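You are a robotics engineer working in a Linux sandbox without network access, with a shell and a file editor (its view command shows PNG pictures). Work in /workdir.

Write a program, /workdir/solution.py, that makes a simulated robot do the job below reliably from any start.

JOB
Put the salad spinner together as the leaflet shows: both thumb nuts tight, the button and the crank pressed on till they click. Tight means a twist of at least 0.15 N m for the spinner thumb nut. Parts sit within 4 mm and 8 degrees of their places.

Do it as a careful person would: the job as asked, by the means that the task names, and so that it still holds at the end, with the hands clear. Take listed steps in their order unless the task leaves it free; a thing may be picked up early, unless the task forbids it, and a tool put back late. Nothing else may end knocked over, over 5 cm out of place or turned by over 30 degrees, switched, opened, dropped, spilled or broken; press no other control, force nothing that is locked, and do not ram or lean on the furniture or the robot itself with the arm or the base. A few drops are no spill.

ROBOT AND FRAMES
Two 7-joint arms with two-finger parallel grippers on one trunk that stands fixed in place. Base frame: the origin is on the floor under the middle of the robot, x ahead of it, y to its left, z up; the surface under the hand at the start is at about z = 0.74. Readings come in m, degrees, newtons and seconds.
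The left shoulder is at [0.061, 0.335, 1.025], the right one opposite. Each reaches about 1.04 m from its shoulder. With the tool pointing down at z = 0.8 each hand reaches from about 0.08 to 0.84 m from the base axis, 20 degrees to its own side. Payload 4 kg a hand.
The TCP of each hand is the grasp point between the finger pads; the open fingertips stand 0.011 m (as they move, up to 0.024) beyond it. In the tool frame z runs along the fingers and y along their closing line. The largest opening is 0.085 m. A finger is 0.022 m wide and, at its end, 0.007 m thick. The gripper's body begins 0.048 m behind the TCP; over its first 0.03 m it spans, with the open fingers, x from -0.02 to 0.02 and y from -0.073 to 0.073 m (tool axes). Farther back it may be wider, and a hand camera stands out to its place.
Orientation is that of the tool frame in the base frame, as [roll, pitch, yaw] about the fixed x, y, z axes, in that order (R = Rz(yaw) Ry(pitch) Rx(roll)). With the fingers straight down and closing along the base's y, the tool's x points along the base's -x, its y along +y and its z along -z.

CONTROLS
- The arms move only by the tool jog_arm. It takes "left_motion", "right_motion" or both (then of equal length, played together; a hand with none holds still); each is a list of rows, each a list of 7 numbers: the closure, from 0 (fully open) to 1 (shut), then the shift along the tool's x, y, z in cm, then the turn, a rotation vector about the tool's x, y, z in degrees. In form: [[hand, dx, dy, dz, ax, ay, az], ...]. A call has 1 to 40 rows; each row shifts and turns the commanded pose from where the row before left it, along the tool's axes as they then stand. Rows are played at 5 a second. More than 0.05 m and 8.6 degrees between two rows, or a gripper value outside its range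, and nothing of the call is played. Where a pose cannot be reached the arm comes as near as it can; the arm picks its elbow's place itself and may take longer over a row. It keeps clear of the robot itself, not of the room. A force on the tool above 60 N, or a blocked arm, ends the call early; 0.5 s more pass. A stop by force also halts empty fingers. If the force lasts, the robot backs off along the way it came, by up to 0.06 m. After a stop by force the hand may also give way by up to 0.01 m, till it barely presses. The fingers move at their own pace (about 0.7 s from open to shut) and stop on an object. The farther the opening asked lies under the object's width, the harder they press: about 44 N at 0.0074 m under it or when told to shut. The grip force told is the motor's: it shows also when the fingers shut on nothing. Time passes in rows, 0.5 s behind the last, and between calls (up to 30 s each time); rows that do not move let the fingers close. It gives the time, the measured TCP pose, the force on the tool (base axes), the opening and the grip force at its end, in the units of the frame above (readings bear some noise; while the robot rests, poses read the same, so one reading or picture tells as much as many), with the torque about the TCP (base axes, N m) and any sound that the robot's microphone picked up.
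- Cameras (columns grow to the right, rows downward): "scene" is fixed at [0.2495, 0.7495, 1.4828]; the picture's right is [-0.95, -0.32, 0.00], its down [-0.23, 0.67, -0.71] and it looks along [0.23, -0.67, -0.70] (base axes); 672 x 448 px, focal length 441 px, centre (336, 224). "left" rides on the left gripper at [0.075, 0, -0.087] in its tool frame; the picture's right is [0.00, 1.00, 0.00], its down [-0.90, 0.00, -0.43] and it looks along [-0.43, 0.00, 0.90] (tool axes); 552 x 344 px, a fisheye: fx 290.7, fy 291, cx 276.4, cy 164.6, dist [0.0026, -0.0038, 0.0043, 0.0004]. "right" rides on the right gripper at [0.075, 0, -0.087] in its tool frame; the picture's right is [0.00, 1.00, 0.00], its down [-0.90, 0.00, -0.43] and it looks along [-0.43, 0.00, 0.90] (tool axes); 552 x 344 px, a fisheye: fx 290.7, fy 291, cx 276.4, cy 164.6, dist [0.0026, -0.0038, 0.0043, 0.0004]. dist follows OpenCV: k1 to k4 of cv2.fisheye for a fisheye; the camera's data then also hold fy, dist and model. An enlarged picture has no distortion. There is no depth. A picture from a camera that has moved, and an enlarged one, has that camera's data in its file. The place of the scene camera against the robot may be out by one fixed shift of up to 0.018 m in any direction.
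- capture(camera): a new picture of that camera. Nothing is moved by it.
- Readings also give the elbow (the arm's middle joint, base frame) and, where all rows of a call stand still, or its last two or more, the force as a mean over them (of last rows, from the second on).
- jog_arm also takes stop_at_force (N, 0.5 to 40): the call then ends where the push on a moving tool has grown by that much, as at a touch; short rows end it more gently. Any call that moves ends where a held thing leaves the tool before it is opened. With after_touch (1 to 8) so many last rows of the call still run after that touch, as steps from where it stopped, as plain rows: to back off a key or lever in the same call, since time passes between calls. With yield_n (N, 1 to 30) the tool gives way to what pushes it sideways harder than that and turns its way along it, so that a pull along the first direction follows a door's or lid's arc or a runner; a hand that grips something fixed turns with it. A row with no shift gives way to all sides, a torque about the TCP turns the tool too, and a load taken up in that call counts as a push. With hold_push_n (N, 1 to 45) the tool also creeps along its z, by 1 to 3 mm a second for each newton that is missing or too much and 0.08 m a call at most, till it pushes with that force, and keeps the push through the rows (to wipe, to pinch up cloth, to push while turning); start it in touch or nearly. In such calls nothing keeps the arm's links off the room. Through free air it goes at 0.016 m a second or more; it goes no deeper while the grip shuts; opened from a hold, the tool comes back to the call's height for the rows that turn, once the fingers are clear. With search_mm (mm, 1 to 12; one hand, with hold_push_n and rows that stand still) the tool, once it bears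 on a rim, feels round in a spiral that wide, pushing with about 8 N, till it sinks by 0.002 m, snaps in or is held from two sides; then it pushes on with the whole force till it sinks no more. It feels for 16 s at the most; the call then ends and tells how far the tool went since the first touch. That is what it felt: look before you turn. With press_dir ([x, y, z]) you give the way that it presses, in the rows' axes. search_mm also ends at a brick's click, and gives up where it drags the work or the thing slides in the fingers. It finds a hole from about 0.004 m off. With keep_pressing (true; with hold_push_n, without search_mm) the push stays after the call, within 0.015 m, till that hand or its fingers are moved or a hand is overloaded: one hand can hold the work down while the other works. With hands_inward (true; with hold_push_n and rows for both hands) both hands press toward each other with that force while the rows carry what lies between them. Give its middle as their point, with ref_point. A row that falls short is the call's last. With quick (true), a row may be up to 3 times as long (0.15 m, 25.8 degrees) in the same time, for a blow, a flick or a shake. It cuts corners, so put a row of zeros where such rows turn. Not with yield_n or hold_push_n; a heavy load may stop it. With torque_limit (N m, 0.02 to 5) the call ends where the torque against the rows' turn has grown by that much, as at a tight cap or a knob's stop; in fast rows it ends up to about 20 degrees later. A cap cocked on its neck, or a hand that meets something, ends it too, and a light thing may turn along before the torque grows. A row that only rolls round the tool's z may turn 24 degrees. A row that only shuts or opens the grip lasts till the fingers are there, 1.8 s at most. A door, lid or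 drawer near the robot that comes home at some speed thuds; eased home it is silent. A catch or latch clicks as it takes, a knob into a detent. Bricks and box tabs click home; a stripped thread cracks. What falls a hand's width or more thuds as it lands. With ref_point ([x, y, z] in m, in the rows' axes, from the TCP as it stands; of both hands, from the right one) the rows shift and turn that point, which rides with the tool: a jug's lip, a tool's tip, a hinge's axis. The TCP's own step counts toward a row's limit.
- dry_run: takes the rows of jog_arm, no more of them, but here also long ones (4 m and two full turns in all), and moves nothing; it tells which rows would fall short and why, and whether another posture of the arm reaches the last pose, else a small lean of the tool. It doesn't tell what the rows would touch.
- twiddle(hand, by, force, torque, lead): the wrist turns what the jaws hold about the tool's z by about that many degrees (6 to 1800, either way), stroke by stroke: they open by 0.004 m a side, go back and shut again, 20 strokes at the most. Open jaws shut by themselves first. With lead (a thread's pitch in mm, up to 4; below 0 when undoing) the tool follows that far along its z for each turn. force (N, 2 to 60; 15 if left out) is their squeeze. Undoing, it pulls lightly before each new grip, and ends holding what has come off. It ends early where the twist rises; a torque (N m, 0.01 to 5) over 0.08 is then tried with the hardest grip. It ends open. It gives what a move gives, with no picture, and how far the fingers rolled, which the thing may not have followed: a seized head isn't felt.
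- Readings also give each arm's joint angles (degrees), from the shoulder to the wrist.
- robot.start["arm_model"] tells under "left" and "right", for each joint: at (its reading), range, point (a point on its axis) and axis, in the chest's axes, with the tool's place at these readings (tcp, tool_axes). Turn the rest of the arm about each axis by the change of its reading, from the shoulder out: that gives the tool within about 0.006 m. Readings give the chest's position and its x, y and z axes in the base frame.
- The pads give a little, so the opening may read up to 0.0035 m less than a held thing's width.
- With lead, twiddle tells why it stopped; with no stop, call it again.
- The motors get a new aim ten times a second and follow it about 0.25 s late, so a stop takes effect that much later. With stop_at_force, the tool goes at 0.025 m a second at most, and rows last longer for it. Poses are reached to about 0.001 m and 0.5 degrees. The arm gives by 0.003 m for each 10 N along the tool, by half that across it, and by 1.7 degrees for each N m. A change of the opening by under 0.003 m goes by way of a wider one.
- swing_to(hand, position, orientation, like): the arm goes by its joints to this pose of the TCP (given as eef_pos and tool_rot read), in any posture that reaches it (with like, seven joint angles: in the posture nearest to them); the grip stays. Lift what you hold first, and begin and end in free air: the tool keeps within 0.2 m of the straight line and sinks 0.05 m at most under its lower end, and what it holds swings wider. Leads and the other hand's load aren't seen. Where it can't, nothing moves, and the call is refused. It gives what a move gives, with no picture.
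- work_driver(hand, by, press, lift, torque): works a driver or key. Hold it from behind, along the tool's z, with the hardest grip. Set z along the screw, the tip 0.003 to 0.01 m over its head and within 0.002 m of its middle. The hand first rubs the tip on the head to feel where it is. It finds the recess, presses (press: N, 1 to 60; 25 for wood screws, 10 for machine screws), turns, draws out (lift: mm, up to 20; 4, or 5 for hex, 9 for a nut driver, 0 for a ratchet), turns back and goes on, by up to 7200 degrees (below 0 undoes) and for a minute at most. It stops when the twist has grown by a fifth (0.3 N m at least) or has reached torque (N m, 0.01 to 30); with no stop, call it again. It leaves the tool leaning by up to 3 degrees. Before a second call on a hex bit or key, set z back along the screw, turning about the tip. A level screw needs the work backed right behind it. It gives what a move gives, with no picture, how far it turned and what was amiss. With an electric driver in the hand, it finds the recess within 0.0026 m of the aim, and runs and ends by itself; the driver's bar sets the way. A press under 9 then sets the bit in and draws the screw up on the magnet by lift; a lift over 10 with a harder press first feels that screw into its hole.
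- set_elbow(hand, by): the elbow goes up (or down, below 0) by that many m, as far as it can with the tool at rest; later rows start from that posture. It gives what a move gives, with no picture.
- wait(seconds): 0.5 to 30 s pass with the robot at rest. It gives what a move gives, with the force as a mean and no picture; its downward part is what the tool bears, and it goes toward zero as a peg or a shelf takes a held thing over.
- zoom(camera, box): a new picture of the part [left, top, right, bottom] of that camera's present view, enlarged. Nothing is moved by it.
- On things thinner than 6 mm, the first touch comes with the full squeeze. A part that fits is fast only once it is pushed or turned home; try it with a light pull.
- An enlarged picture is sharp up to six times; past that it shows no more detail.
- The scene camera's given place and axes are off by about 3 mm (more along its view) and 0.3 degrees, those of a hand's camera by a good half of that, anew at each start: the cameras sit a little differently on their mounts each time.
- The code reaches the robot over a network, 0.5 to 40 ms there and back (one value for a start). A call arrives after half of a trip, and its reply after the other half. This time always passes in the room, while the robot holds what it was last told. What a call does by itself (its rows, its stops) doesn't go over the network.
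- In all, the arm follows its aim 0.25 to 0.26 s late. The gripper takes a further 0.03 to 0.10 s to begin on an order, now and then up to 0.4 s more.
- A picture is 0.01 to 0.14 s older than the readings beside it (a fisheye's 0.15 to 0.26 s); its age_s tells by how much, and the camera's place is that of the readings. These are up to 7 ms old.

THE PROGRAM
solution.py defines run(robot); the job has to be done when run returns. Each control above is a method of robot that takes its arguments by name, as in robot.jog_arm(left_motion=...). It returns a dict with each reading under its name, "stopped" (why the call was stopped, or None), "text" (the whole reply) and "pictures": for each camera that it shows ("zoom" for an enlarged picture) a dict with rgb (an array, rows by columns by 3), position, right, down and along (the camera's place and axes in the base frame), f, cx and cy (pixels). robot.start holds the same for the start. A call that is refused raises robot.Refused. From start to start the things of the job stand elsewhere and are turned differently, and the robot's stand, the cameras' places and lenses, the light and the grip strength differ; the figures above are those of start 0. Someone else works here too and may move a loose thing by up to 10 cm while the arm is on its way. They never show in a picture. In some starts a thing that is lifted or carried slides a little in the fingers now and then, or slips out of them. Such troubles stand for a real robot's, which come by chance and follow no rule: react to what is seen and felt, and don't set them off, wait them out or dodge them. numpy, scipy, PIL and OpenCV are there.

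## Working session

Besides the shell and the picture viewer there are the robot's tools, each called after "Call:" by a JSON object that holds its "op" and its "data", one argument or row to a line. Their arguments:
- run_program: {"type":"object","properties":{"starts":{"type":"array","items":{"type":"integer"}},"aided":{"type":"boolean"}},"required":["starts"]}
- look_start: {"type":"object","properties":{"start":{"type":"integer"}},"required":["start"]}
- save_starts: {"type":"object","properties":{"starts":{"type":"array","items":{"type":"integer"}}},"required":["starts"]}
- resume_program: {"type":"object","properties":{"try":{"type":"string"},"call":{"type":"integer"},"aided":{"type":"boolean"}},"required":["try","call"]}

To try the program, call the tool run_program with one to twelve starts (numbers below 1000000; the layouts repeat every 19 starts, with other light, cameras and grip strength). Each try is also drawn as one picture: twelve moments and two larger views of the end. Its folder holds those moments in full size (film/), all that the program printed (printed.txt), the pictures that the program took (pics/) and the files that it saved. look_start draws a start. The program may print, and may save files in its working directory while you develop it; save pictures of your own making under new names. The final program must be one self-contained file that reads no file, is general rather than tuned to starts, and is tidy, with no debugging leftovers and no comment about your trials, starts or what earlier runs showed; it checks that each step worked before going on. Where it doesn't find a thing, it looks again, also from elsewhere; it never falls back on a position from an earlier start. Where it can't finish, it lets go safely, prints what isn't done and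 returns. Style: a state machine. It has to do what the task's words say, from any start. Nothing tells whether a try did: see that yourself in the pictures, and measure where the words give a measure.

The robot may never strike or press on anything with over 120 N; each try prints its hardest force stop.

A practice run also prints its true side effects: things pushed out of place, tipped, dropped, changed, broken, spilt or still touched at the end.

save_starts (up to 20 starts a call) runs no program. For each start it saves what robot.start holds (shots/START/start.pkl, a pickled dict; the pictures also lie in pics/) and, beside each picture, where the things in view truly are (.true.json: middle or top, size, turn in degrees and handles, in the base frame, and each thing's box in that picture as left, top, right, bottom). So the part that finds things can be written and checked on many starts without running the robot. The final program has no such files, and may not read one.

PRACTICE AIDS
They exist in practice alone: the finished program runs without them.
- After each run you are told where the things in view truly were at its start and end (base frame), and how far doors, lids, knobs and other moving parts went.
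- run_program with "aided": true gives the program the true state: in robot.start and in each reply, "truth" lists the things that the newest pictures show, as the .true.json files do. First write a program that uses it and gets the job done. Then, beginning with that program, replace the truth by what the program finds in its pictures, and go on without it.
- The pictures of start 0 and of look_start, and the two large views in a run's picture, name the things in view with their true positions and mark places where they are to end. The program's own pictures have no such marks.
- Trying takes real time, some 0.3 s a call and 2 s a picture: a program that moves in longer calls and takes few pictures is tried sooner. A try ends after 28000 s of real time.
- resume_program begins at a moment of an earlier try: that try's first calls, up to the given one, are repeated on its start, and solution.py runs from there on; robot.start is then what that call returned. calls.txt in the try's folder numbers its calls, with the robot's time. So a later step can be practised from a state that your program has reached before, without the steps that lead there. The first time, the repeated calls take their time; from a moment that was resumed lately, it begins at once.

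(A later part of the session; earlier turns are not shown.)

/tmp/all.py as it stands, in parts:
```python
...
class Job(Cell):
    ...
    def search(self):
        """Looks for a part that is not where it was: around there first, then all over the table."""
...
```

```bash
cd /workdir/runs; for s in 110 112 118; do echo == $s; n=$(grep -n 'TROUBLE \(9\|10\)' 025_start$s/log.txt | head -1 | cut -d: -f1); sed -n "$((n-16)),$((n+1))p" 025_start$s/log.txt | cut -c1-170; done
```

```text
== 110
  #499 616s l wait seco=0.5 [534.7  90.2 927.7] yaw138.5 [7.  7.7] F [ 0.   0.6 -0.7] Mz0.04 gap25.7/20N j7 8 el [ 33  22 133] 
  #500 zoom l box=[229, 164, 321, 256]
    best_fit[fit_held] q0.62 thumb nut c[531.6  92.8 905.3] foot898.3 tilt2.0 yaw-81.7 
  #501 zoom l box=[133, 34, 419, 320]
    best_fit[take_aim] q0.83 covered lid c[529.8  37.1 861. ] foot833.1 tilt0.0 yaw-91.5 
    best_fit[gauge_seat] q0.68 stud c[530.9  93.  873.2] foot833.2 tilt0.1 yaw-91.5 
  #502 616s l jog_1  [533.   91.1 927.7] yaw138.5 [6.1 6.1] F [ 0.4 -1.5 -0.3] Mz-0.02 gap25.7/20N j7 8 el [ 32  22 134] 
  #503 618s l jog_4 stop=5.0 [533.7  91.  917.3] yaw138.5 [6.1 6.2] F [-0.2 -1.  -0.8] Mz0.03 gap25.7/20N j7 8 el [ 32  22 134] 
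  #504 619s l jog_3 stop=5.0 [533.8  91.3 911.4] yaw138.5 [5.7 5.9] F [-0.7 -0.3  0.3] Mz-0.02 gap25.7/20N j7 8 el [ 33  23 134] 
  #505 621s l jog_14 stop=5.0 [533.8  91.  906.2] yaw138.5 [5.7 5.9] F [ 0.2 -0.6  1.2] Mz-0.02 gap25.1/19N j7 8 el [ 33  22 133] stopped in row 10 (left hand): the force
  #506 623s l jog_6  [533.1  91.  926.4] yaw138.5 [5.7 5.9] F [ 0.  -0.3 -1.4] Mz0.01 gap25.1/20N j7 8 el [ 32  22 134] 
  #507 624s l wait seco=0.5 [533.2  91.1 927.1] yaw138.5 [5.7 5.9] F [ 0.2 -0.9 -1.6] Mz-0.04 gap25.1/20N j7 8 el [ 32  23 134] 
  #508 zoom l box=[229, 164, 321, 256]
    best_fit[fit_held] q0.73 thumb nut c[531.2  93.  904.3] foot897.3 tilt3.4 yaw-81.5 
  #509 zoom l box=[133, 36, 419, 322]
    best_fit[take_aim] q0.25 covered lid c[529.5  38.2 861. ] foot833.1 tilt0.0 yaw-91.1 
   TROUBLE 9 fit the spinner is no longer where it was
== 9 thumb nut recover call 509
== 112
  #490 606s l wait seco=0.5 [474.1  90.8 930.6] yaw130.3 [7.1 6.4] F [0.5 0.9 0.4] Mz0.00 gap24.9/31N j7 22 el [ 26  18 137] 
  #491 zoom l box=[230, 162, 322, 254]
    best_fit[fit_held] q0.84 thumb nut c[471.3  93.7 906.1] foot899.1 tilt0.8 yaw-60.4 
  #492 zoom l box=[137, 28, 419, 310]
    best_fit[take_aim] q0.79 covered lid c[471.5  34.7 861.6] foot833.8 tilt0.0 yaw-89.0 
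    best_fit[gauge_seat] q0.41 stud c[470.5  90.6 873.8] foot833.8 tilt0.0 yaw-89.0 
  #493 606s l jog_1  [472.7  89.1 929.3] yaw130.3 [7.5 6.1] F [-0.1 -0.6 -0.3] Mz-0.03 gap24.9/31N j7 21 el [ 26  18 137] 
  #494 608s l jog_4 stop=5.0 [471.7  86.7 919.8] yaw130.4 [7.7 5.5] F [-0.8 -0.2 -0.2] Mz0.00 gap24.9/31N j7 20 el [ 25  18 136] 
  #495 609s l jog_3 stop=5.0 [472.6  87.3 914.4] yaw130.4 [7.7 5.5] F [ 0.   0.8 -0.4] Mz0.02 gap24.9/31N j7 20 el [ 26  18 137] 
  #496 611s l jog_15 stop=5.0 [472.8  85.7 909.9] yaw130.3 [7.8 5.5] F [-0.1 -0.2 -0.7] Mz-0.02 gap24.9/31N j7 20 el [ 26  18 136] stopped in row 7 (left hand): the force
  #497 612s l jog_5  [473.5  86.9 930.9] yaw130.4 [7.5 5.7] F [ 0.4 -0.4 -2.1] Mz-0.02 gap24.9/30N j7 21 el [ 25  18 137] 
  #498 613s l wait seco=0.5 [473.4  86.8 930.6] yaw130.4 [7.6 5.8] F [ 1.   0.  -1.9] Mz0.00 gap24.9/31N j7 21 el [ 25  18 137] 
  #499 zoom l box=[230, 162, 322, 254]
    best_fit[fit_held] q0.83 thumb nut c[470.8  89.9 906.4] foot899.4 tilt3.6 yaw-60.1 
  #500 zoom l box=[137, 35, 415, 313]
    best_fit[take_aim] q0.22 covered lid c[470.7  35.6 861.6] foot833.8 tilt0.0 yaw-89.7 
   TROUBLE 9 fit the spinner is no longer where it was
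== 9 thumb nut recover call 500
== 118
  #744 918s l jog_15 stop=5.0 [413.1   1.9 911.2] yaw139.5 [0.1 0. ] F [-0.9  0.8  0.3] Mz0.01 gap24.9/37N j7 -12 el [ 26  22 138] stopped in row 7 (left hand): the force
  #745 918s l jog_1  [412.3   1.7 914.4] yaw139.5 [ 0.1 -0.1] F [-0.7 -0.5 -0.1] Mz-0.02 gap24.9/37N j7 -12 el [ 25  22 138] 
  #746 919s l jog_1  [412.9  -0.6 913.9] yaw139.5 [0.2 0.1] F [-0.4 -0.3  0.6] Mz0.04 gap24.9/37N j7 -12 el [ 25  22 138] 
  #747 921s l jog_15 stop=5.0 [413.    0.5 911.2] yaw139.5 [0.1 0. ] F [-1.   0.5  0.9] Mz0.01 gap24.9/38N j7 -12 el [ 25  22 138] stopped in row 7 (left hand): the force
  #748 922s l jog_1  [413.2   0.4 914.5] yaw139.5 [ 0.1 -0.1] F [-0.3 -0.2 -1.4] Mz-0.01 gap24.9/37N j7 -12 el [ 25  22 138] 
  #749 922s l jog_1  [414.1  -1.2 914.5] yaw139.5 [0.3 0.2] F [-1.6  1.1  0. ] Mz0.02 gap24.9/37N j7 -12 el [ 25  22 138] 
  #750 924s l jog_15 stop=5.0 [414.3  -1.6 914.7] yaw139.5 [0.1 0. ] F [-1.7  0.3  0.7] Mz-0.01 gap24.9/37N j7 -12 el [ 25  22 138] stopped in row 4 (left hand): the forc
  #751 924s l jog_1  [414.5  -1.7 917.1] yaw139.5 [ 0.1 -0.1] F [ 0.3 -0.1 -1. ] Mz0.00 gap24.9/37N j7 -12 el [ 25  22 138] 
  #752 925s l jog_1  [415.7  -1.2 917.4] yaw139.5 [0.1 0. ] F [-0.5 -0.3  0.2] Mz0.00 gap24.9/38N j7 -12 el [ 25  22 138] 
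  #753 926s l jog_2 stop=5.0 [415.6  -1.1 914.9] yaw139.5 [-0.1 -0.1] F [ 0.5 -1.1  1.6] Mz-0.02 gap24.9/37N j7 -12 el [ 25  22 138] 
  #754 928s l jog_15 stop=5.0 [415.2  -0.5 914.8] yaw139.5 [0.2 0.1] F [-0.8  0.7  2. ] Mz0.01 gap24.9/37N j7 -12 el [ 25  22 138] stopped in row 5 (left hand): the force
  #755 928s l jog_1  [415.3  -0.7 917.1] yaw139.5 [0.1 0. ] F [ 0.   0.1 -0.9] Mz0.00 gap24.9/36N j7 -12 el [ 25  22 139] 
  #756 929s l jog_1  [417.   -0.  916.7] yaw139.5 [0.1 0. ] F [-0.1 -0.2  1.1] Mz-0.01 gap24.9/36N j7 -11 el [ 25  22 138] 
  #757 930s l jog_2 stop=5.0 [417.6  -0.9 915.1] yaw139.5 [-0.5 -0.3] F [-0.3 -0.4  2.2] Mz0.00 gap24.9/37N j7 -11 el [ 25  22 138] 
  #758 932s l jog_15 stop=5.0 [417.4  -0.7 915.2] yaw139.5 [-0.3 -0.2] F [-0.5  0.5  0.9] Mz-0.01 gap24.9/37N j7 -11 el [ 25  22 138] stopped in row 4 (left hand): the fo
  #759 932s l jog_1  [417.3  -0.8 917.4] yaw139.5 [-0.3 -0.2] F [0.5 0.3 0. ] Mz0.01 gap24.9/37N j7 -11 el [ 25  22 138] 
   TROUBLE 10 fit the thumb nut does not go into its place
== 10 thumb nut recover call 759
```

```bash
cd /workdir/runs; grep -n -B2 -A22 '^STEPS' ../dev/p*.py | cut -d: -f2- | cut -c1-200; grep -n -A4 '^NUT\|^STUD' ../dev/p2_shapes.py; python3 - <<'E'
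import re,glob
for d in sorted(glob.glob('02[15]_*')):
    infit=False; out=[]; foot=None; z=None; lid=None
    for l in open(d+'/log.txt'):
        if l.startswith('=='): 
            infit='thumb nut fit' in l
            if infit: out.append('|'+l.split()[1]+':')
        if not infit: continue
        g=re.search(r's ([lr]) \S+ .*?\[\s*(-?[\d.]+)\s+(-?[\d.]+)\s+(-?[\d.]+)\s*\] yaw.* F \[\s*(\S+)\s+(\S+)\s+(-?[\d.]+)',l)
        if g:
            z=float(g[4])
            if 'stopped' in l and foot: out.append('%.1f'%(z+foot-lid))
            if 'wait' in l: out.append('(F%s)'%g[7])
        g=re.search(r'fit_held.*foot([\d.]+)',l)
        if g: foot=float(g[1])-z
        g=re.search(r'take_aim\] q(\S+).*foot([\d.]+)',l)
        if g: lid=float(g[2])
    print(d,' '.join(out))
E
```

```text
../dev/p2_shapes.py-124-
../dev/p2_shapes.py-125-LID_HEIGHT = 93
126:STEPS = [
../dev/p2_shapes.py-127-    Step(BUSH, (0, 0, 4), 12),
../dev/p2_shapes.py-128-    Step(BASKET, (0, 0, 7), 13),
../dev/p2_shapes.py-129-    Step(DISC, (0, 0, 79), 7, onto=(BASKET, (0, 0, 7))),
../dev/p2_shapes.py-130-    Step(LID, (0, 0, LID_HEIGHT), 21, onto=(DISC, (0, 0, 79))),
../dev/p2_shapes.py-131-    Step(PINION, (0, 0, 103), 18, onto=(DISC, (0, 0, 79))),
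../dev/p2_shapes.py-132-    Step(IDLER, (22, 0, 103), 16),
../dev/p2_shapes.py-133-    Step(CRANK_GEAR, (54, 0, 103), 16),
../dev/p2_shapes.py-134-    Step(PLUNGER, (-24, 0, 103), 7),
../dev/p2_shapes.py-135-    Step(COVER, (0, 0, 103.7), 19),
../dev/p2_shapes.py-136-    *(Step(NUT, (*at, 127), 12, 6, (STUD, (*at, LID_HEIGHT)), 'screw') for at in STUDS),
../dev/p2_shapes.py-137-    Step(BUTTON, (-24, 0, 131), 8, 1.3, (PLUNGER, (-24, 0, 103)), 'press'),
../dev/p2_shapes.py-138-    Step(CRANK, (54, 0, 128.5), 14.5, 3.8, (CRANK_GEAR, (54, 0, 103)), 'press', -90),
../dev/p2_shapes.py-139-]
../dev/p2_shapes.py-140-
../dev/p2_shapes.py-141-

../dev/p2_shapes.py-143-    """The two fingers with their links, in the tool's frame (gap in metres)."""
../dev/p2_shapes.py-144-    h, t = gap / MM / 2, reach_of_tips(gap) / MM
../dev/p2_shapes.py-145-    blocks = []

../dev/p2_shapes.py-147-        blocks += [Block((-11, 11), (s * h, s * (h + 7)), (t - 37.5, t)),
../dev/p2_shapes.py-148-                   Block((-9, 9), (s * (h + 7), s * (h + 14)), (t - 37.5, t - 7)),
53:STUDS = [(-56, 0), (13, 17)]
54-LID_PEGS = ([peg(4.5, 10, 30.5, at=at) for at in STUDS] + [peg(3, 30.5, 46, 1, at=at) for at in STUDS]
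55-            + [peg(3, 10, 25.7, 0.6, at=(x, 0)) for x in (22, 54)] + [peg(9.5, 10, 17, at=(-24, 0))])
56-
57-BOWL = Shape('bowl', None, [peg(2.5, 3, 16, 0.8)], [ring(85, 100), ring(82.2, 100)],
--
81:NUT = Shape('thumb nut', 'dark', [peg(12.3, 3, 14)], [ring(12.2, 14), ring(3.5, 14), ring(3.5, 0)],
82-            handles=[Handle(25, 3, 14, 7)])
83-BUTTON = Shape('brake button', 'red', [peg(8, 0, 14, 1)], [ring(7, 14), ring(8, 0), ring(4.2, 0)],
84-               handles=[Handle(16, 0, 13, 6)], socket=True)
85-CRANK = Shape('crank', 'green',
--
91:STUD = Shape('stud', None, [peg(3, 34, 46, 1)], [ring(2, 46)], piece_of=[LID])
92-BARE_LID = Shape('bare lid', None, LID_PEGS, LID.edges, round_=False, piece_of=[LID])
93-COVERED_LID = Shape('covered lid', None, [], LID.edges[:2] + [edge + UP * 10.7 * MM for edge in COVER.edges],
94-                    round_=False, piece_of=[LID, COVER])
95-
021_start100 |9: (F0.5) 41.3 |10: (F-0.9) 41.7
021_start101 |9: (F0.2) 41.8 |10: (F-0.3) 39.2
021_start102 |9: (F0.) 46.5 (F-0.7) 47.5 42.8 |10: (F0.) 45.1 (F0.3) 40.3
021_start103 |9: (F-1.) 41.4 |10: (F0.1) 41.9
021_start104 |9: (F-0.3) 40.1 |10: (F-0.3) 41.7
021_start105 |9: (F-0.3) 41.5 |10: (F0.) 41.4
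021_start106 |9: (F-0.6) 41.5 |10: (F-0.6) 41.1
021_start107 |9: (F0.) 41.0 |10: (F-0.1) 40.8
021_start108 |9: (F0.1) 41.0 |10: (F0.1) 41.0
021_start109 |9: (F0.5) 41.2 |10: (F-0.2) 41.0
021_start3 |9: (F-0.2) 41.3 |10: (F-0.2) 40.7
021_start30 |9: (F0.1) 41.3 |10: (F0.1) 45.8 (F0.5) 41.4
025_start110 |9: (F-0.7) 43.7 (F-1.6) |9: (F-0.4) 54.2 |9: (F-0.4) 49.7 (F0.1) 49.5 44.7 44.9 45.1 45.3 44.8 44.5 (F0.) 44.0 48.4 48.0 48.2 48.3 48.5 42.6 |9: (F-0.9) 48.0 (F0.2) 42.1
025_start111 |9: (F-0.4) 40.6 |10: (F0.3) 40.9
025_start112 |9: (F0.4) 44.6 (F-1.9) |9: (F-0.4)
025_start113 |9: (F-1.4) 46.7 (F-0.6) 45.4 46.0 45.5 46.8 46.9 45.7 40.9 |10: (F0.1) 40.4
025_start114 |9: (F0.7) 40.7 |10: (F0.2) 40.6
025_start115 |9: (F0.4) 42.5 |10: (F-0.3) 42.0
025_start116 |9: (F-0.4) 41.0 |10: (F0.1) 45.5 (F0.4) 45.6 41.2
025_start117 |9: (F1.1) 41.5 |10: (F-0.6) 47.1 (F0.2) 41.3
025_start118 |9: (F0.1) 47.1 (F-0.3) 41.7 |10: (F0.2) 50.6 (F0.3) 50.2 50.3 50.3 50.2 46.6 49.4 46.4 (F-1.) 50.6 50.6 46.2 46.2 46.4 46.6 46.6 50.1 50.2 50.6 |10: (F0.) 32.3
025_start119 |9: (F-0.2) 42.2 |10: (F0.2) 41.5
025_start120 |9: (F-0.6) 41.6 |10: (F0.8) 39.9
025_start121 |9: (F0.) 40.5 |10: (F0.5) 45.8 (F-0.1) 40.9
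```

```bash
cd /workdir/runs; sed -n '980,1110p' 025_start118/log.txt | grep -v 'zoom\|wait' | cut -c1-135 | tail -75; cat 025_start118/printed.txt; ls 025_start118 025_start118/film; ls 025_start118/pics | tail -3
```

```text
  #781 963s l jog_4  [516.3 232.  908.3] yaw162.5 [ 9.2 14.7] F [ 0.  -0.3  0. ] Mz0.04 gap39.2/0N j7 -2 el [ 33  28 134] 
  #782 964s l jog_3  [510.8 183.9 809.5] yaw149.3 [15.4 26.2] F [ 0.4 -0.6  1. ] Mz0.01 gap39.2/0N j7 5 el [ 41  23 124] 
    best_fit[take] q0.43 thumb nut c[477.6 201.7 763.4] foot763.6 tilt91.6 yaw-122.2 
  #785 967s l jog_4 stop=5.0 [502.7 187.4 795.1] yaw149.9 [15.8 27.3] F [ 0.6 -0.4 -0.2] Mz0.05 gap39.2/0N j7 4 el [ 41  22 123] 
  #786 969s l jog_10 stop=5.0 [492.9 191.6 778.4] yaw149.9 [15.8 27.3] F [ 0.2  0.4 -0.5] Mz0.00 gap39.2/0N j7 4 el [ 41  22 123] 
  #787 970s l jog_1  [492.9 191.6 778.5] yaw149.4 [16.  27.1] F [-0.2  0.2 -0.5] Mz-0.01 gap25.1/37N j7 4 el [ 41  22 123] 
    best_fit[fit_held] q0.72 thumb nut c[479.5 199.8 762.7] foot762.7 tilt89.3 yaw-119.0 
  #790 973s l jog_5  [493.1 191.2 794.3] yaw149.4 [16.  27.1] F [ 0.9 -0.4 -0.7] Mz0.00 gap25.1/37N j7 4 el [ 41  22 124] 
== 10 thumb nut put_down call 790
    plan_putting_down thumb nut c[575.9 231.  754.8] foot747.8 tilt0.0 yaw60.0
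  #791 974s l jog_1  [492.1 191.3 810.1] yaw149.4 [16. 27.] F [ 0.2 -0.2  0.4] Mz0.00 gap25.1/37N j7 4 el [ 40  23 125] 
  #792 976s l jog_7  [525.5 201.  814. ] yaw-162.5 [32.4 21.1] F [-1.4  0.4 -0.5] Mz-0.02 gap25.1/37N j7 -43 el [ 38  14 122] 
  #793 978s l jog_6  [551.9 208.3 815.7] yaw-121.4 [45.8 15.4] F [-0.3 -0.1 -0.3] Mz-0.01 gap25.1/36N j7 -84 el [ 36   7 117] 
  #794 980s l jog_6  [578.7 214.8 808.2] yaw-80.1 [59.1 10.2] F [ 0.7 -0.9  0.9] Mz0.01 gap25.1/37N j7 -124 el [ 35   3 109] 
  #795 981s l jog_4 stop=7 [577.7 216.1 789.9] yaw-80.0 [59.1 10.4] F [ 0.6 -0.2  0.1] Mz0.00 gap25.1/37N j7 -125 el [ 35   3 108] 
  #796 986s l jog_26 stop=4 [579.  215.4 769.5] yaw-80.1 [59.1 10.3] F [0.6 0.5 0.3] Mz-0.01 gap25.1/37N j7 -126 el [ 35   4 107] stopp
  #797 987s l jog_1  [579.  215.4 769.4] yaw-80.1 [59.1 10.3] F [-0.3  0.1  0.7] Mz0.04 gap33.2/0N j7 -126 el [ 35   4 107] 
  #798 988s l jog_3  [584.3 186.8 785.8] yaw-80.1 [59.1 10.3] F [-0.6 -0.3  0.8] Mz-0.02 gap33.2/0N j7 -125 el [ 36   4 105] 
== 10 thumb nut prepare call 798
== 10 thumb nut find call 798
  #799 989s l jog_1  [583.5 185.4 806.6] yaw-80.1 [59.1 10.3] F [ 0.8 -0.2 -0.8] Mz0.02 gap33.2/0N j7 -124 el [ 36   4 107] 
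  #800 991s l jog_6  [596.3 202.7 880.8] yaw-117.2 [36.9  6.5] F [-1.2  0.2 -1.1] Mz0.03 gap33.2/0N j7 -84 el [ 34  10 123] 
  #801 993s l jog_5  [604.1 217.8 960.8] yaw-148.8 [18.6  3.5] F [ 0.   0.1 -0.8] Mz-0.02 gap33.2/0N j7 -47 el [ 33  19 132] 
  #802 994s l jog_5  [ 612.6  231.4 1040.4] yaw179.8 [-0.2  0. ] F [ 0.9  0.  -1. ] Mz-0.01 gap33.2/0N j7 -8 el [ 30  29 137] 
  #803 995s l jog_1  [ 612.8  231.1 1039.9] yaw179.9 [-0.2  0. ] F [-0.1  0.5  0. ] Mz-0.01 gap85.0/0N j7 -8 el [ 31  29 137] 
  #806 998s l jog_6  [ 435.2  334.7 1040. ] yaw-179.8 [ -0.  -18.1] F [-1.1  1.5  1. ] Mz-0.05 gap85.0/0N j7 1 el [  4  34 145] 
    measure[examine] q0.70 thumb nut c[574.8 231.9 751.8] foot744.8 tilt0.0 yaw6.8 
    measure[examine] q0.43 pivot bush c[576.5 234.3 762.7] foot758.7 tilt60.2 yaw-7.9 
    plan_fitting ('w', 0.025, 'gap', 0.039, 'tcp', array([ 0. ,  0. , 30.8]), 'lean 0', 'slant 0') 0.1s
== 10 thumb nut take call 808
  #809 1003s l jog_4  [504.7 284.5 929.3] yaw173.7 [ 0.2 -9. ] F [0.3 0.6 0.4] Mz0.01 gap38.6/0N j7 0 el [ 20  31 142] 
  #810 1004s l jog_4  [574.  233.7 811.8] yaw166.7 [0.1 0.3] F [-0.5 -0.1  0.3] Mz-0.01 gap39.0/0N j7 3 el [ 35  28 133] 
    best_fit[take] q0.70 thumb nut c[575.3 231.8 752.9] foot745.9 tilt1.8 yaw7.3 
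  #813 1007s l jog_3 stop=5.0 [576.1 231.1 794.9] yaw167.2 [0.2 1.8] F [ 0.9  0.1 -0.1] Mz-0.01 gap38.7/0N j7 3 el [ 36  28 131] 
  #814 1009s l jog_10 stop=5.0 [576.  232.  775.7] yaw167.2 [0.2 1.8] F [ 0.3  0.4 -0.7] Mz-0.02 gap38.7/0N j7 3 el [ 37  28 131] 
  #815 1010s l jog_1  [576.5 231.1 776.1] yaw167.2 [0.2 1.8] F [-0.5  0.8  1.1] Mz0.00 gap24.9/37N j7 3 el [ 37  28 131] 
    best_fit[fit_held] q0.80 thumb nut c[575.2 231.3 753.1] foot746.1 tilt1.1 yaw7.6 
  #818 1013s l jog_5  [575.6 230.7 792. ] yaw167.3 [0.2 1.8] F [-0.2  0.3  0.4] Mz-0.02 gap24.9/37N j7 3 el [ 36  28 131] 
== 10 thumb nut carry call 818
  #819 1014s l jog_1  [576.  230.2 812.9] yaw167.2 [0.2 1.8] F [0.  0.6 0.4] Mz0.03 gap24.9/37N j7 2 el [ 35  28 133] 
  #820 1016s l jog_6  [507.1 126.  922.1] yaw154.8 [0.4 0.9] F [-0.3  0.  -0.4] Mz0.05 gap24.9/36N j7 -1 el [ 27  25 138] 
  #821 1017s l jog_5  [423.6  -7.1 929.4] yaw138.9 [ 0.2 -0.3] F [-0.4  0.9 -0.1] Mz0.03 gap24.9/37N j7 -6 el [ 24  20 139] 
  #822 1018s l jog_1 stop=7 [423.2  -6.2 927.2] yaw138.8 [-0.   0.3] F [-0.7 -0.2 -0.1] Mz-0.01 gap24.9/37N j7 -6 el [ 24  20 138] 
== 10 thumb nut fit call 822
    best_fit[fit_held] q0.80 thumb nut c[423.1  -5.9 904.1] foot897.1 tilt0.5 yaw-20.9 
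    best_fit[take_aim] q0.85 covered lid c[406.3   8.1 861. ] foot833.1 tilt0.0 yaw-90.8 
    best_fit[gauge_seat] q0.50 stud c[422.5  -4.9 873.2] foot833.2 tilt0.1 yaw-90.8 
  #826 1020s l jog_1  [423.2  -5.1 927.2] yaw138.9 [0.4 0.5] F [ 0.8 -0.2  0.1] Mz-0.03 gap24.9/37N j7 -6 el [ 24  20 138] 
  #827 1021s l jog_4 stop=5.0 [423.3  -5.2 916.8] yaw138.9 [0.5 0.4] F [ 0.8 -0.1 -0.5] Mz0.02 gap24.9/37N j7 -6 el [ 24  20 138] 
  #828 1022s l jog_3 stop=5.0 [422.7  -5.1 911.4] yaw138.8 [0.5 0.4] F [1.1 0.5 0. ] Mz-0.03 gap24.9/36N j7 -6 el [ 24  20 138] 
  #829 1026s l jog_14 stop=5.0 [422.9  -5.6 896.2] yaw138.8 [0.3 0.9] F [-0.4 -1.1 -0.1] Mz0.01 gap24.9/37N j7 -6 el [ 25  19 137] 
  #830 1027s l jog_13 stop=5.0 [423.   -5.4 895.4] yaw138.8 [0.2 0.9] F [-0.4 -0.1  1.2] Mz0.03 gap24.9/37N j7 -6 el [ 25  19 137] stop
  #831 1028s l jog_1  [423.4  -6.5 895. ] yaw138.8 [0.2 0.9] F [ 0.2 -0.9  0. ] Mz-0.01 gap33.0/0N j7 -6 el [ 25  19 137] 
  #832 1029s l jog_3  [423.8  -5.1 930.6] yaw138.8 [0.2 0.9] F [-0.4 -0.4  0.8] Mz-0.01 gap33.0/0N j7 -5 el [ 24  20 138] 
== 10 thumb nut check call 832
  #833 1031s l jog_6  [ 412.   -66.2 1039.8] yaw-179.9 [ 0.2 -0.1] F [-0.1  0.5  0. ] Mz-0.02 gap33.0/0N j7 -48 el [ 21  17 138] 
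  #834 1032s l jog_1  [ 412.8  -66.1 1039.6] yaw-179.9 [ 0.2 -0.1] F [0.6 0.3 0. ] Mz-0.04 gap85.0/0N j7 -48 el [ 21  17 138] 
  #837 1035s l jog_4  [ 413.    85.6 1040.5] yaw180.0 [-0.3 -0.2] F [-0.2 -0.1 -0.8] Mz0.00 gap85.0/0N j7 -34 el [ 16  26 143] 
    best_fit[gauge_spinner] q0.83 covered lid c[405.5   8.9 861. ] foot833.2 tilt0.0 yaw-91.1 
    best_fit[gauge_spinner] q0.83 covered lid c[405.5   8.9 861. ] foot833.2 tilt0.0 yaw-91.1 
    best_fit[sits] q0.65 thumb nut c[422.   -4.6 872.3] foot865.3 tilt0.3 yaw-91.0 
== 10 thumb nut screw call 839
  #840 1039s l jog_6  [421.9  -4.  932.3] yaw-141.1 [-0.1  0.1] F [ 0.7 -0.4  0.5] Mz0.02 gap34.6/0N j7 -77 el [ 21  17 139] 
  #841 1041s r jog_5  [ 428.7 -272.6 1004.5] yaw149.2 [19.8 -0.4] F [-0.9  0.5 -0.3] Mz0.02 gap67.8/0N j7 -8 el [ 15 -32 143] 
  #842 1042s r jog_5  [ 414.9 -189.   951.8] yaw119.2 [40.3 -0.6] F [-0.6  0.  -0.5] Mz-0.04 gap68.5/0N j7 -14 el [ 21 -31 141] 
  #843 1044s r jog_5  [ 403.4 -108.5  906.4] yaw89.1 [59.9 -1.2] F [0.  0.  0.5] Mz-0.01 gap68.0/0N j7 -16 el [ 31 -32 136] 
  #844 1045s r jog_3 stop=7 [ 402.4 -108.7  895.4] yaw89.0 [59.8 -0.9] F [ 0.2 -0.1 -0.3] Mz0.02 gap68.0/0N j7 -14 el [ 33 -31 135] 
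  #845 1047s r jog_5 stop=5.0 [403.2 -88.7 883.7] yaw89.0 [59.8 -0.9] F [ 0.1  0.8 -0.3] Mz0.00 gap68.0/0N j7 -13 el [ 33 -30 134] 
  #846 1049s r jog_7 stop=5.0 [403.8 -70.8 873.1] yaw89.3 [60.4 -0.9] F [-0.8 -0.2 -1.1] Mz0.00 gap68.0/0N j7 -10 el [ 35 -29 133] 
  #847 1050s r jog_1  [404.  -70.8 873.5] yaw89.1 [60.4 -1.1] F [ 0.  -1.6  0.1] Mz-0.04 gap51.8/36N j7 -10 el [ 34 -29 133] 
    best_fit[screw] q0.70 thumb nut c[421.1  -3.5 872.9] foot865.9 tilt0.0 yaw-91.0 
  #850 1053s l jog_6 stop=5.0 [420.6  -4.4 911.1] yaw-141.1 [0.  0.1] F [ 0.1  0.7 -1.1] Mz0.00 gap34.6/0N j7 -77 el [ 21  17 138] 
  #851 1055s l jog_8 stop=5.0 [421.6  -4.5 896.6] yaw-141.1 [0.1 0.1] F [ 0.   0.1 -0.1] Mz-0.03 gap34.6/0N j7 -77 el [ 22  16 138] 
  #852 1057s l jog_2  [422.3  -4.4 896.6] yaw-143.0 [0.  0.1] F [-0.6 -0.1  1. ] Mz-0.02 gap24.9/36N j7 -75 el [ 22  16 138] 
  #853 1058s l jog_1  [422.2  -4.4 896.7] yaw-145.3 [ 0.2 -0.1] F [-0.1 -0.4  0.3] Mz0.01 gap24.9/37N j7 -74 el [ 22  17 138] 
Stopped: the thumb nut does not go into its place; the thumb nut does not get tight
Not done: thumb nut, brake button, crank
done 10 calls 2178 cpu 95 10:fit:t does not go into its place 10:put_down 10:put_down 10:screw:thumb nut does not get tight 10:screw:thumb nut does not get tight 10:screw:thumb nut does not get tight 10:screw:thumb nut does not get tight 10:screw:thumb nut does not get tight 10:screw:thumb nut does not get tight 10:screw:thumb nut does not get tight 10:screw:thumb nut does not get tight 10:screw:thumb nut does not get tight 10:screw:thumb nut does not get tight 10:screw:thumb nut does not get tight 10:screw:thumb nut does not get tight 10:screw:thumb nut does not get tight 10:screw:thumb nut does not get tight 10:screw:thumb nut does not get tight 10:screw:thumb nut does not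 get tight
025_start118:
calls.txt
film
film.png
log.txt
pics
printed.txt
replies0000.pkl
replies0384.pkl
replies1509.pkl
solution.py
states

025_start118/film:
00_0s.png
01_94s.png
02_183s.png
03_432s.png
04_740s.png
05_1010s.png
06_1541s.png
07_1998s.png
08_2459s.png
09_3024s.png
10_3530s.png
11_4227s.png
986_zoom.png
997_zoom.json
997_zoom.png
```

```bash
cd /workdir/runs; for d in 025_start113 025_start118 024_start102 022_start108 023_start101; do echo == $d; ls -l --time-style=+%H:%M:%S $d | awk '{print $6,$7}' | tr '\n' ';'; echo; ls -l --time-style=+%H:%M:%S $d/states $d/pics | awk '{print $6}' | cut -c1-5 | sort | uniq -c | tr '\n' ';' | tr -s ' ' | cut -c1-500; echo; head -2 $d/calls.txt; tail -1 $d/calls.txt; done; n=$(grep -n '== 10 thumb nut fit' 025_start118/log.txt | head -1 | cut -d: -f1); sed -n "$((n-45)),$((n+20))p" 025_start118/log.txt | grep 'best_fit\|measure\|plan_' | cut -c1-150; grep -n -A16 '^def upside_down' ../dev/p3_vision.py; grep -n -B1 -A16 '^class Step' ../dev/p2_shapes.py; cat ../dev/replay.py
```

```text
== 025_start113
 ;00:00:00 calls.txt;18:12:20 film;00:00:00 film.png;18:11:21 log.txt;18:11:10 pics;18:11:21 printed.txt;17:21:48 replies0000.pkl;18:11:21 replies0383.pkl;17:08:35 solution.py;18:11:14 states;
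 5 ; 298 00:00; 1 17:08; 1 17:10; 3 17:11; 5 17:12; 5 17:13; 4 17:14; 5 17:15; 4 17:16; 2 17:17; 6 17:18; 3 17:19; 3 17:20; 5 17:21; 2 17:22; 5 17:23; 3 17:24; 3 17:25; 2 17:27; 4 17:44; 4 17:45; 5 18:07; 3 18:08; 4 18:09; 2 18:10; 2 18:11;

1 2.8 s swing_to
2 4.6 s jog_arm
906 1193.9 s swing_to
== 025_start118
 ;00:00:00 calls.txt;00:59:59 film;00:00:00 film.png;00:54:11 log.txt;00:27:35 pics;00:54:11 printed.txt;17:22:22 replies0000.pkl;21:14:03 replies0384.pkl;00:54:11 replies1509.pkl;17:09:13 solution.py;00:54:01 states;
 5 ; 378 00:00; 2 00:26; 1 00:27; 1 00:54; 1 17:09; 2 17:11; 3 17:12; 5 17:13; 5 17:14; 5 17:15; 3 17:16; 4 17:17; 4 17:18; 4 17:19; 4 17:21; 5 17:22; 4 17:23; 5 17:24; 1 17:25; 3 17:26; 3 17:27; 1 17:28; 5 17:44; 1 17:45; 5 17:49; 5 17:50; 3 17:51; 2 18:15; 1 18:16; 1 18:38; 2 18:39; 3 19:02; 3 19:28; 2 19:51; 1 19:52; 3 20:15; 3 20:43; 2 21:13; 1 21:14; 3 21:39; 3 22:08; 3 22:37; 3 23:06; 3 23:33; 3 23:58;

1 1.8 s jog_arm
2 3.5 s jog_arm
2178 4227.0 s jog_arm
== 024_start102
 ;00:00:00 calls.txt;17:04:18 film;00:00:00 film.png;17:03:44 log.txt;17:03:42 pics;17:03:44 printed.txt;17:03:42 replies0000.pkl;16:50:24 solution.py;17:03:44 states;
 5 ; 46 00:00; 3 16:59; 4 17:00; 4 17:01; 4 17:02; 3 17:03;

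1 2.2 s set_elbow
2 3.9 s jog_arm
487 630.0 s zoom
== 022_start108
 ;00:00:00 calls.txt;16:07:14 film;00:00:00 film.png;16:06:51 log.txt;16:06:50 pics;16:06:51 printed.txt;16:06:50 replies0000.pkl;15:58:25 solution.py;16:06:51 states;
 5 ; 8 00:00; 1 16:05; 2 16:06;

1 1.5 s set_elbow
2 3.2 s jog_arm
325 409.1 s zoom
== 023_start101
 ;00:00:00 calls.txt;16:49:50 film;00:00:00 film.png;16:49:25 log.txt;16:49:25 pics;16:49:25 printed.txt;16:49:25 replies0000.pkl;16:44:30 solution.py;16:49:25 states;
 5 ; 54 00:00; 3 16:45; 5 16:46; 5 16:47; 5 16:48; 2 16:49;

1 3.0 s set_elbow
2 4.8 s jog_arm
210 260.3 s zoom
    best_fit[gauge_spinner] q0.81 covered lid c[403.2  11.3 861.1] foot833.2 tilt0.0 yaw-90.9 
    best_fit[gauge_spinner] q0.81 covered lid c[403.2  11.3 861.1] foot833.2 tilt0.0 yaw-90.9 
    best_fit[sits] q0.66 thumb nut c[404.8  67.3 875.3] foot868.3 tilt2.1 yaw-91.7 
    best_fit[gauge_seat] q0.62 stud c[419.5  -2.3 873.3] foot833.3 tilt0.1 yaw-90.9 
    measure[examine] q0.59 thumb nut c[302.2 364.2 750. ] foot744.0 tilt30.8 yaw-10.6 
    measure[examine] q0.45 pivot bush c[307.7 364.6 760.1] foot757.8 tilt73.7 yaw37.6 
    plan_fitting ('w', 0.025, 'gap', 0.039, 'tcp', array([-6.9, -1.2, 30.8]), 'lean 0', 'slant 31') 0.2s
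    best_fit[take] q0.45 thumb nut c[302.5 364.1 750.6] foot744.6 tilt30.8 yaw-10.6 
    best_fit[fit_held] q0.39 thumb nut c[302.4 363.4 750.6] foot744.7 tilt31.5 yaw-10.8 
    best_fit[fit_held] q0.34 thumb nut c[419.3  -2.5 905.2] foot898.2 tilt0.9 yaw-51.2 
    best_fit[take_aim] q0.84 covered lid c[403.2  11.2 861. ] foot833.2 tilt0.0 yaw-90.7 
    best_fit[gauge_seat] q0.53 stud c[419.7  -2.1 873.2] foot833.2 tilt0.0 yaw-90.7 
    best_fit[fit_held] q0.31 thumb nut c[419.3  -2.4 903.7] foot896.7 tilt0.3 yaw-50.5 
    best_fit[take_aim] q0.83 covered lid c[403.1  10.9 861. ] foot833.2 tilt0.0 yaw-90.7 
    best_fit[gauge_seat] q0.50 stud c[419.6  -2.3 873.2] foot833.2 tilt0.0 yaw-90.7 
411:def upside_down(shape, T, views):
412-    """Whether the views show a part's socket at the end that T takes for its head."""
413-    if not shape.socket:
414-        return False
415-    foot, head = (hollowness(shape, S, views) for S in (T, shape.flipped(T)))
416-    return (0.22 if head is None else head) > (0.22 if foot is None else foot)
417-
418-
419-def levelled(shape, T):
420-    return moved(T, shape.centre(T), np.r_[0, 0, 0, rotvec(swing(T[:3, 2], UP))])
421-
422-
423-def polish(shape, T, views, reaches, borders=None):
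424-    """Refines a pose; one that is all but level is taken to stand flat."""
425-    if tilt(T) < 0.1 and shape.small:
426-        T = refine(shape, T, views, reaches, LEVEL, borders)
427-    T = refine(shape, T, views, reaches, borders=borders)
104-
105:class Step(NamedTuple):
106-    """One step of the leaflet.
107-
108-    seat: where the part's foot goes, in the spinner's frame (the bowl's foot, x along the lid's row of gears).
109-    entry, rest: how far above that the part first meets what it goes on, and where it comes to rest by itself.
110-    onto: what it goes on, with its place, where that is worth measuring by itself.
111-    finish: 'screw' or 'press' where setting the part down is not all.
112-    """
113-    shape: Shape
114-    seat: tuple
115-    entry: float
116-    rest: float = 0.0
117-    onto: tuple = None
118-    finish: str = None
119-    turn: float = 0.0
120-
121-    def pose(self, spinner):
"""replay.py RUNDIR STATEFILE : runs one state offline on the logged replies"""
import os,sys,glob
os.environ.setdefault('DEVLOG','/dev/stdout')
exec(open('/workdir/dev/lib.py').read())
exec(compile(open('/workdir/dev/h.py').read(),'h.py','exec'))
@functools.lru_cache(1)
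def replies(d):
    out={}
    for name in sorted(glob.glob(d+'/replies*.pkl')):
        f=open(name,'rb')
        while True:
            try: n,r=pickle.load(f)
            except EOFError: break
            out[n]=r
    return out
def decoded(r):
    r=dict(r)
    if r.get('pictures'): r['pictures']={k:dict(p,rgb=cv2.imdecode(p['rgb'],1)) for k,p in r['pictures'].items()}
    return r
class Tape:
    class Refused(Exception): pass
    def __init__(s,d,n): s.R=replies(d); s.n=n; s.start=decoded(s.R[min(s.R)])
    def __getattr__(s,name):
        def call(**kw):
            s.n+=1; r=decoded(s.R[s.n])
            if 'refused' in r: raise s.Refused(r['refused'])
            return r
        return call
def rundir(run,s): return glob.glob(f'/workdir/runs/{run:03d}_start{s}')[0]
def state(run,s,n,name='*'):
    global PROXY
    d=rundir(run,s); PROXY=Proxy(Tape(d,n),n); job=Job.__new__(Job)
    job.__dict__.update(Loader(open(sorted(glob.glob(f'{d}/states/{n:04d}_{name}.pkl'))[0],'rb')).load()); return job
def states(run,s,name): return [int(os.path.basename(f)[:4]) for f in sorted(glob.glob(f'{rundir(run,s)}/states/*_{name}.pkl'))]
def quiet():
    global LOG; LOG=open(os.devnull,'w')
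def spy(name,store):
    f=globals()[name]
    def g(*a,**k):
        r=f(*a,**k); store.append((a,r)); return r
    globals()[name]=g
```

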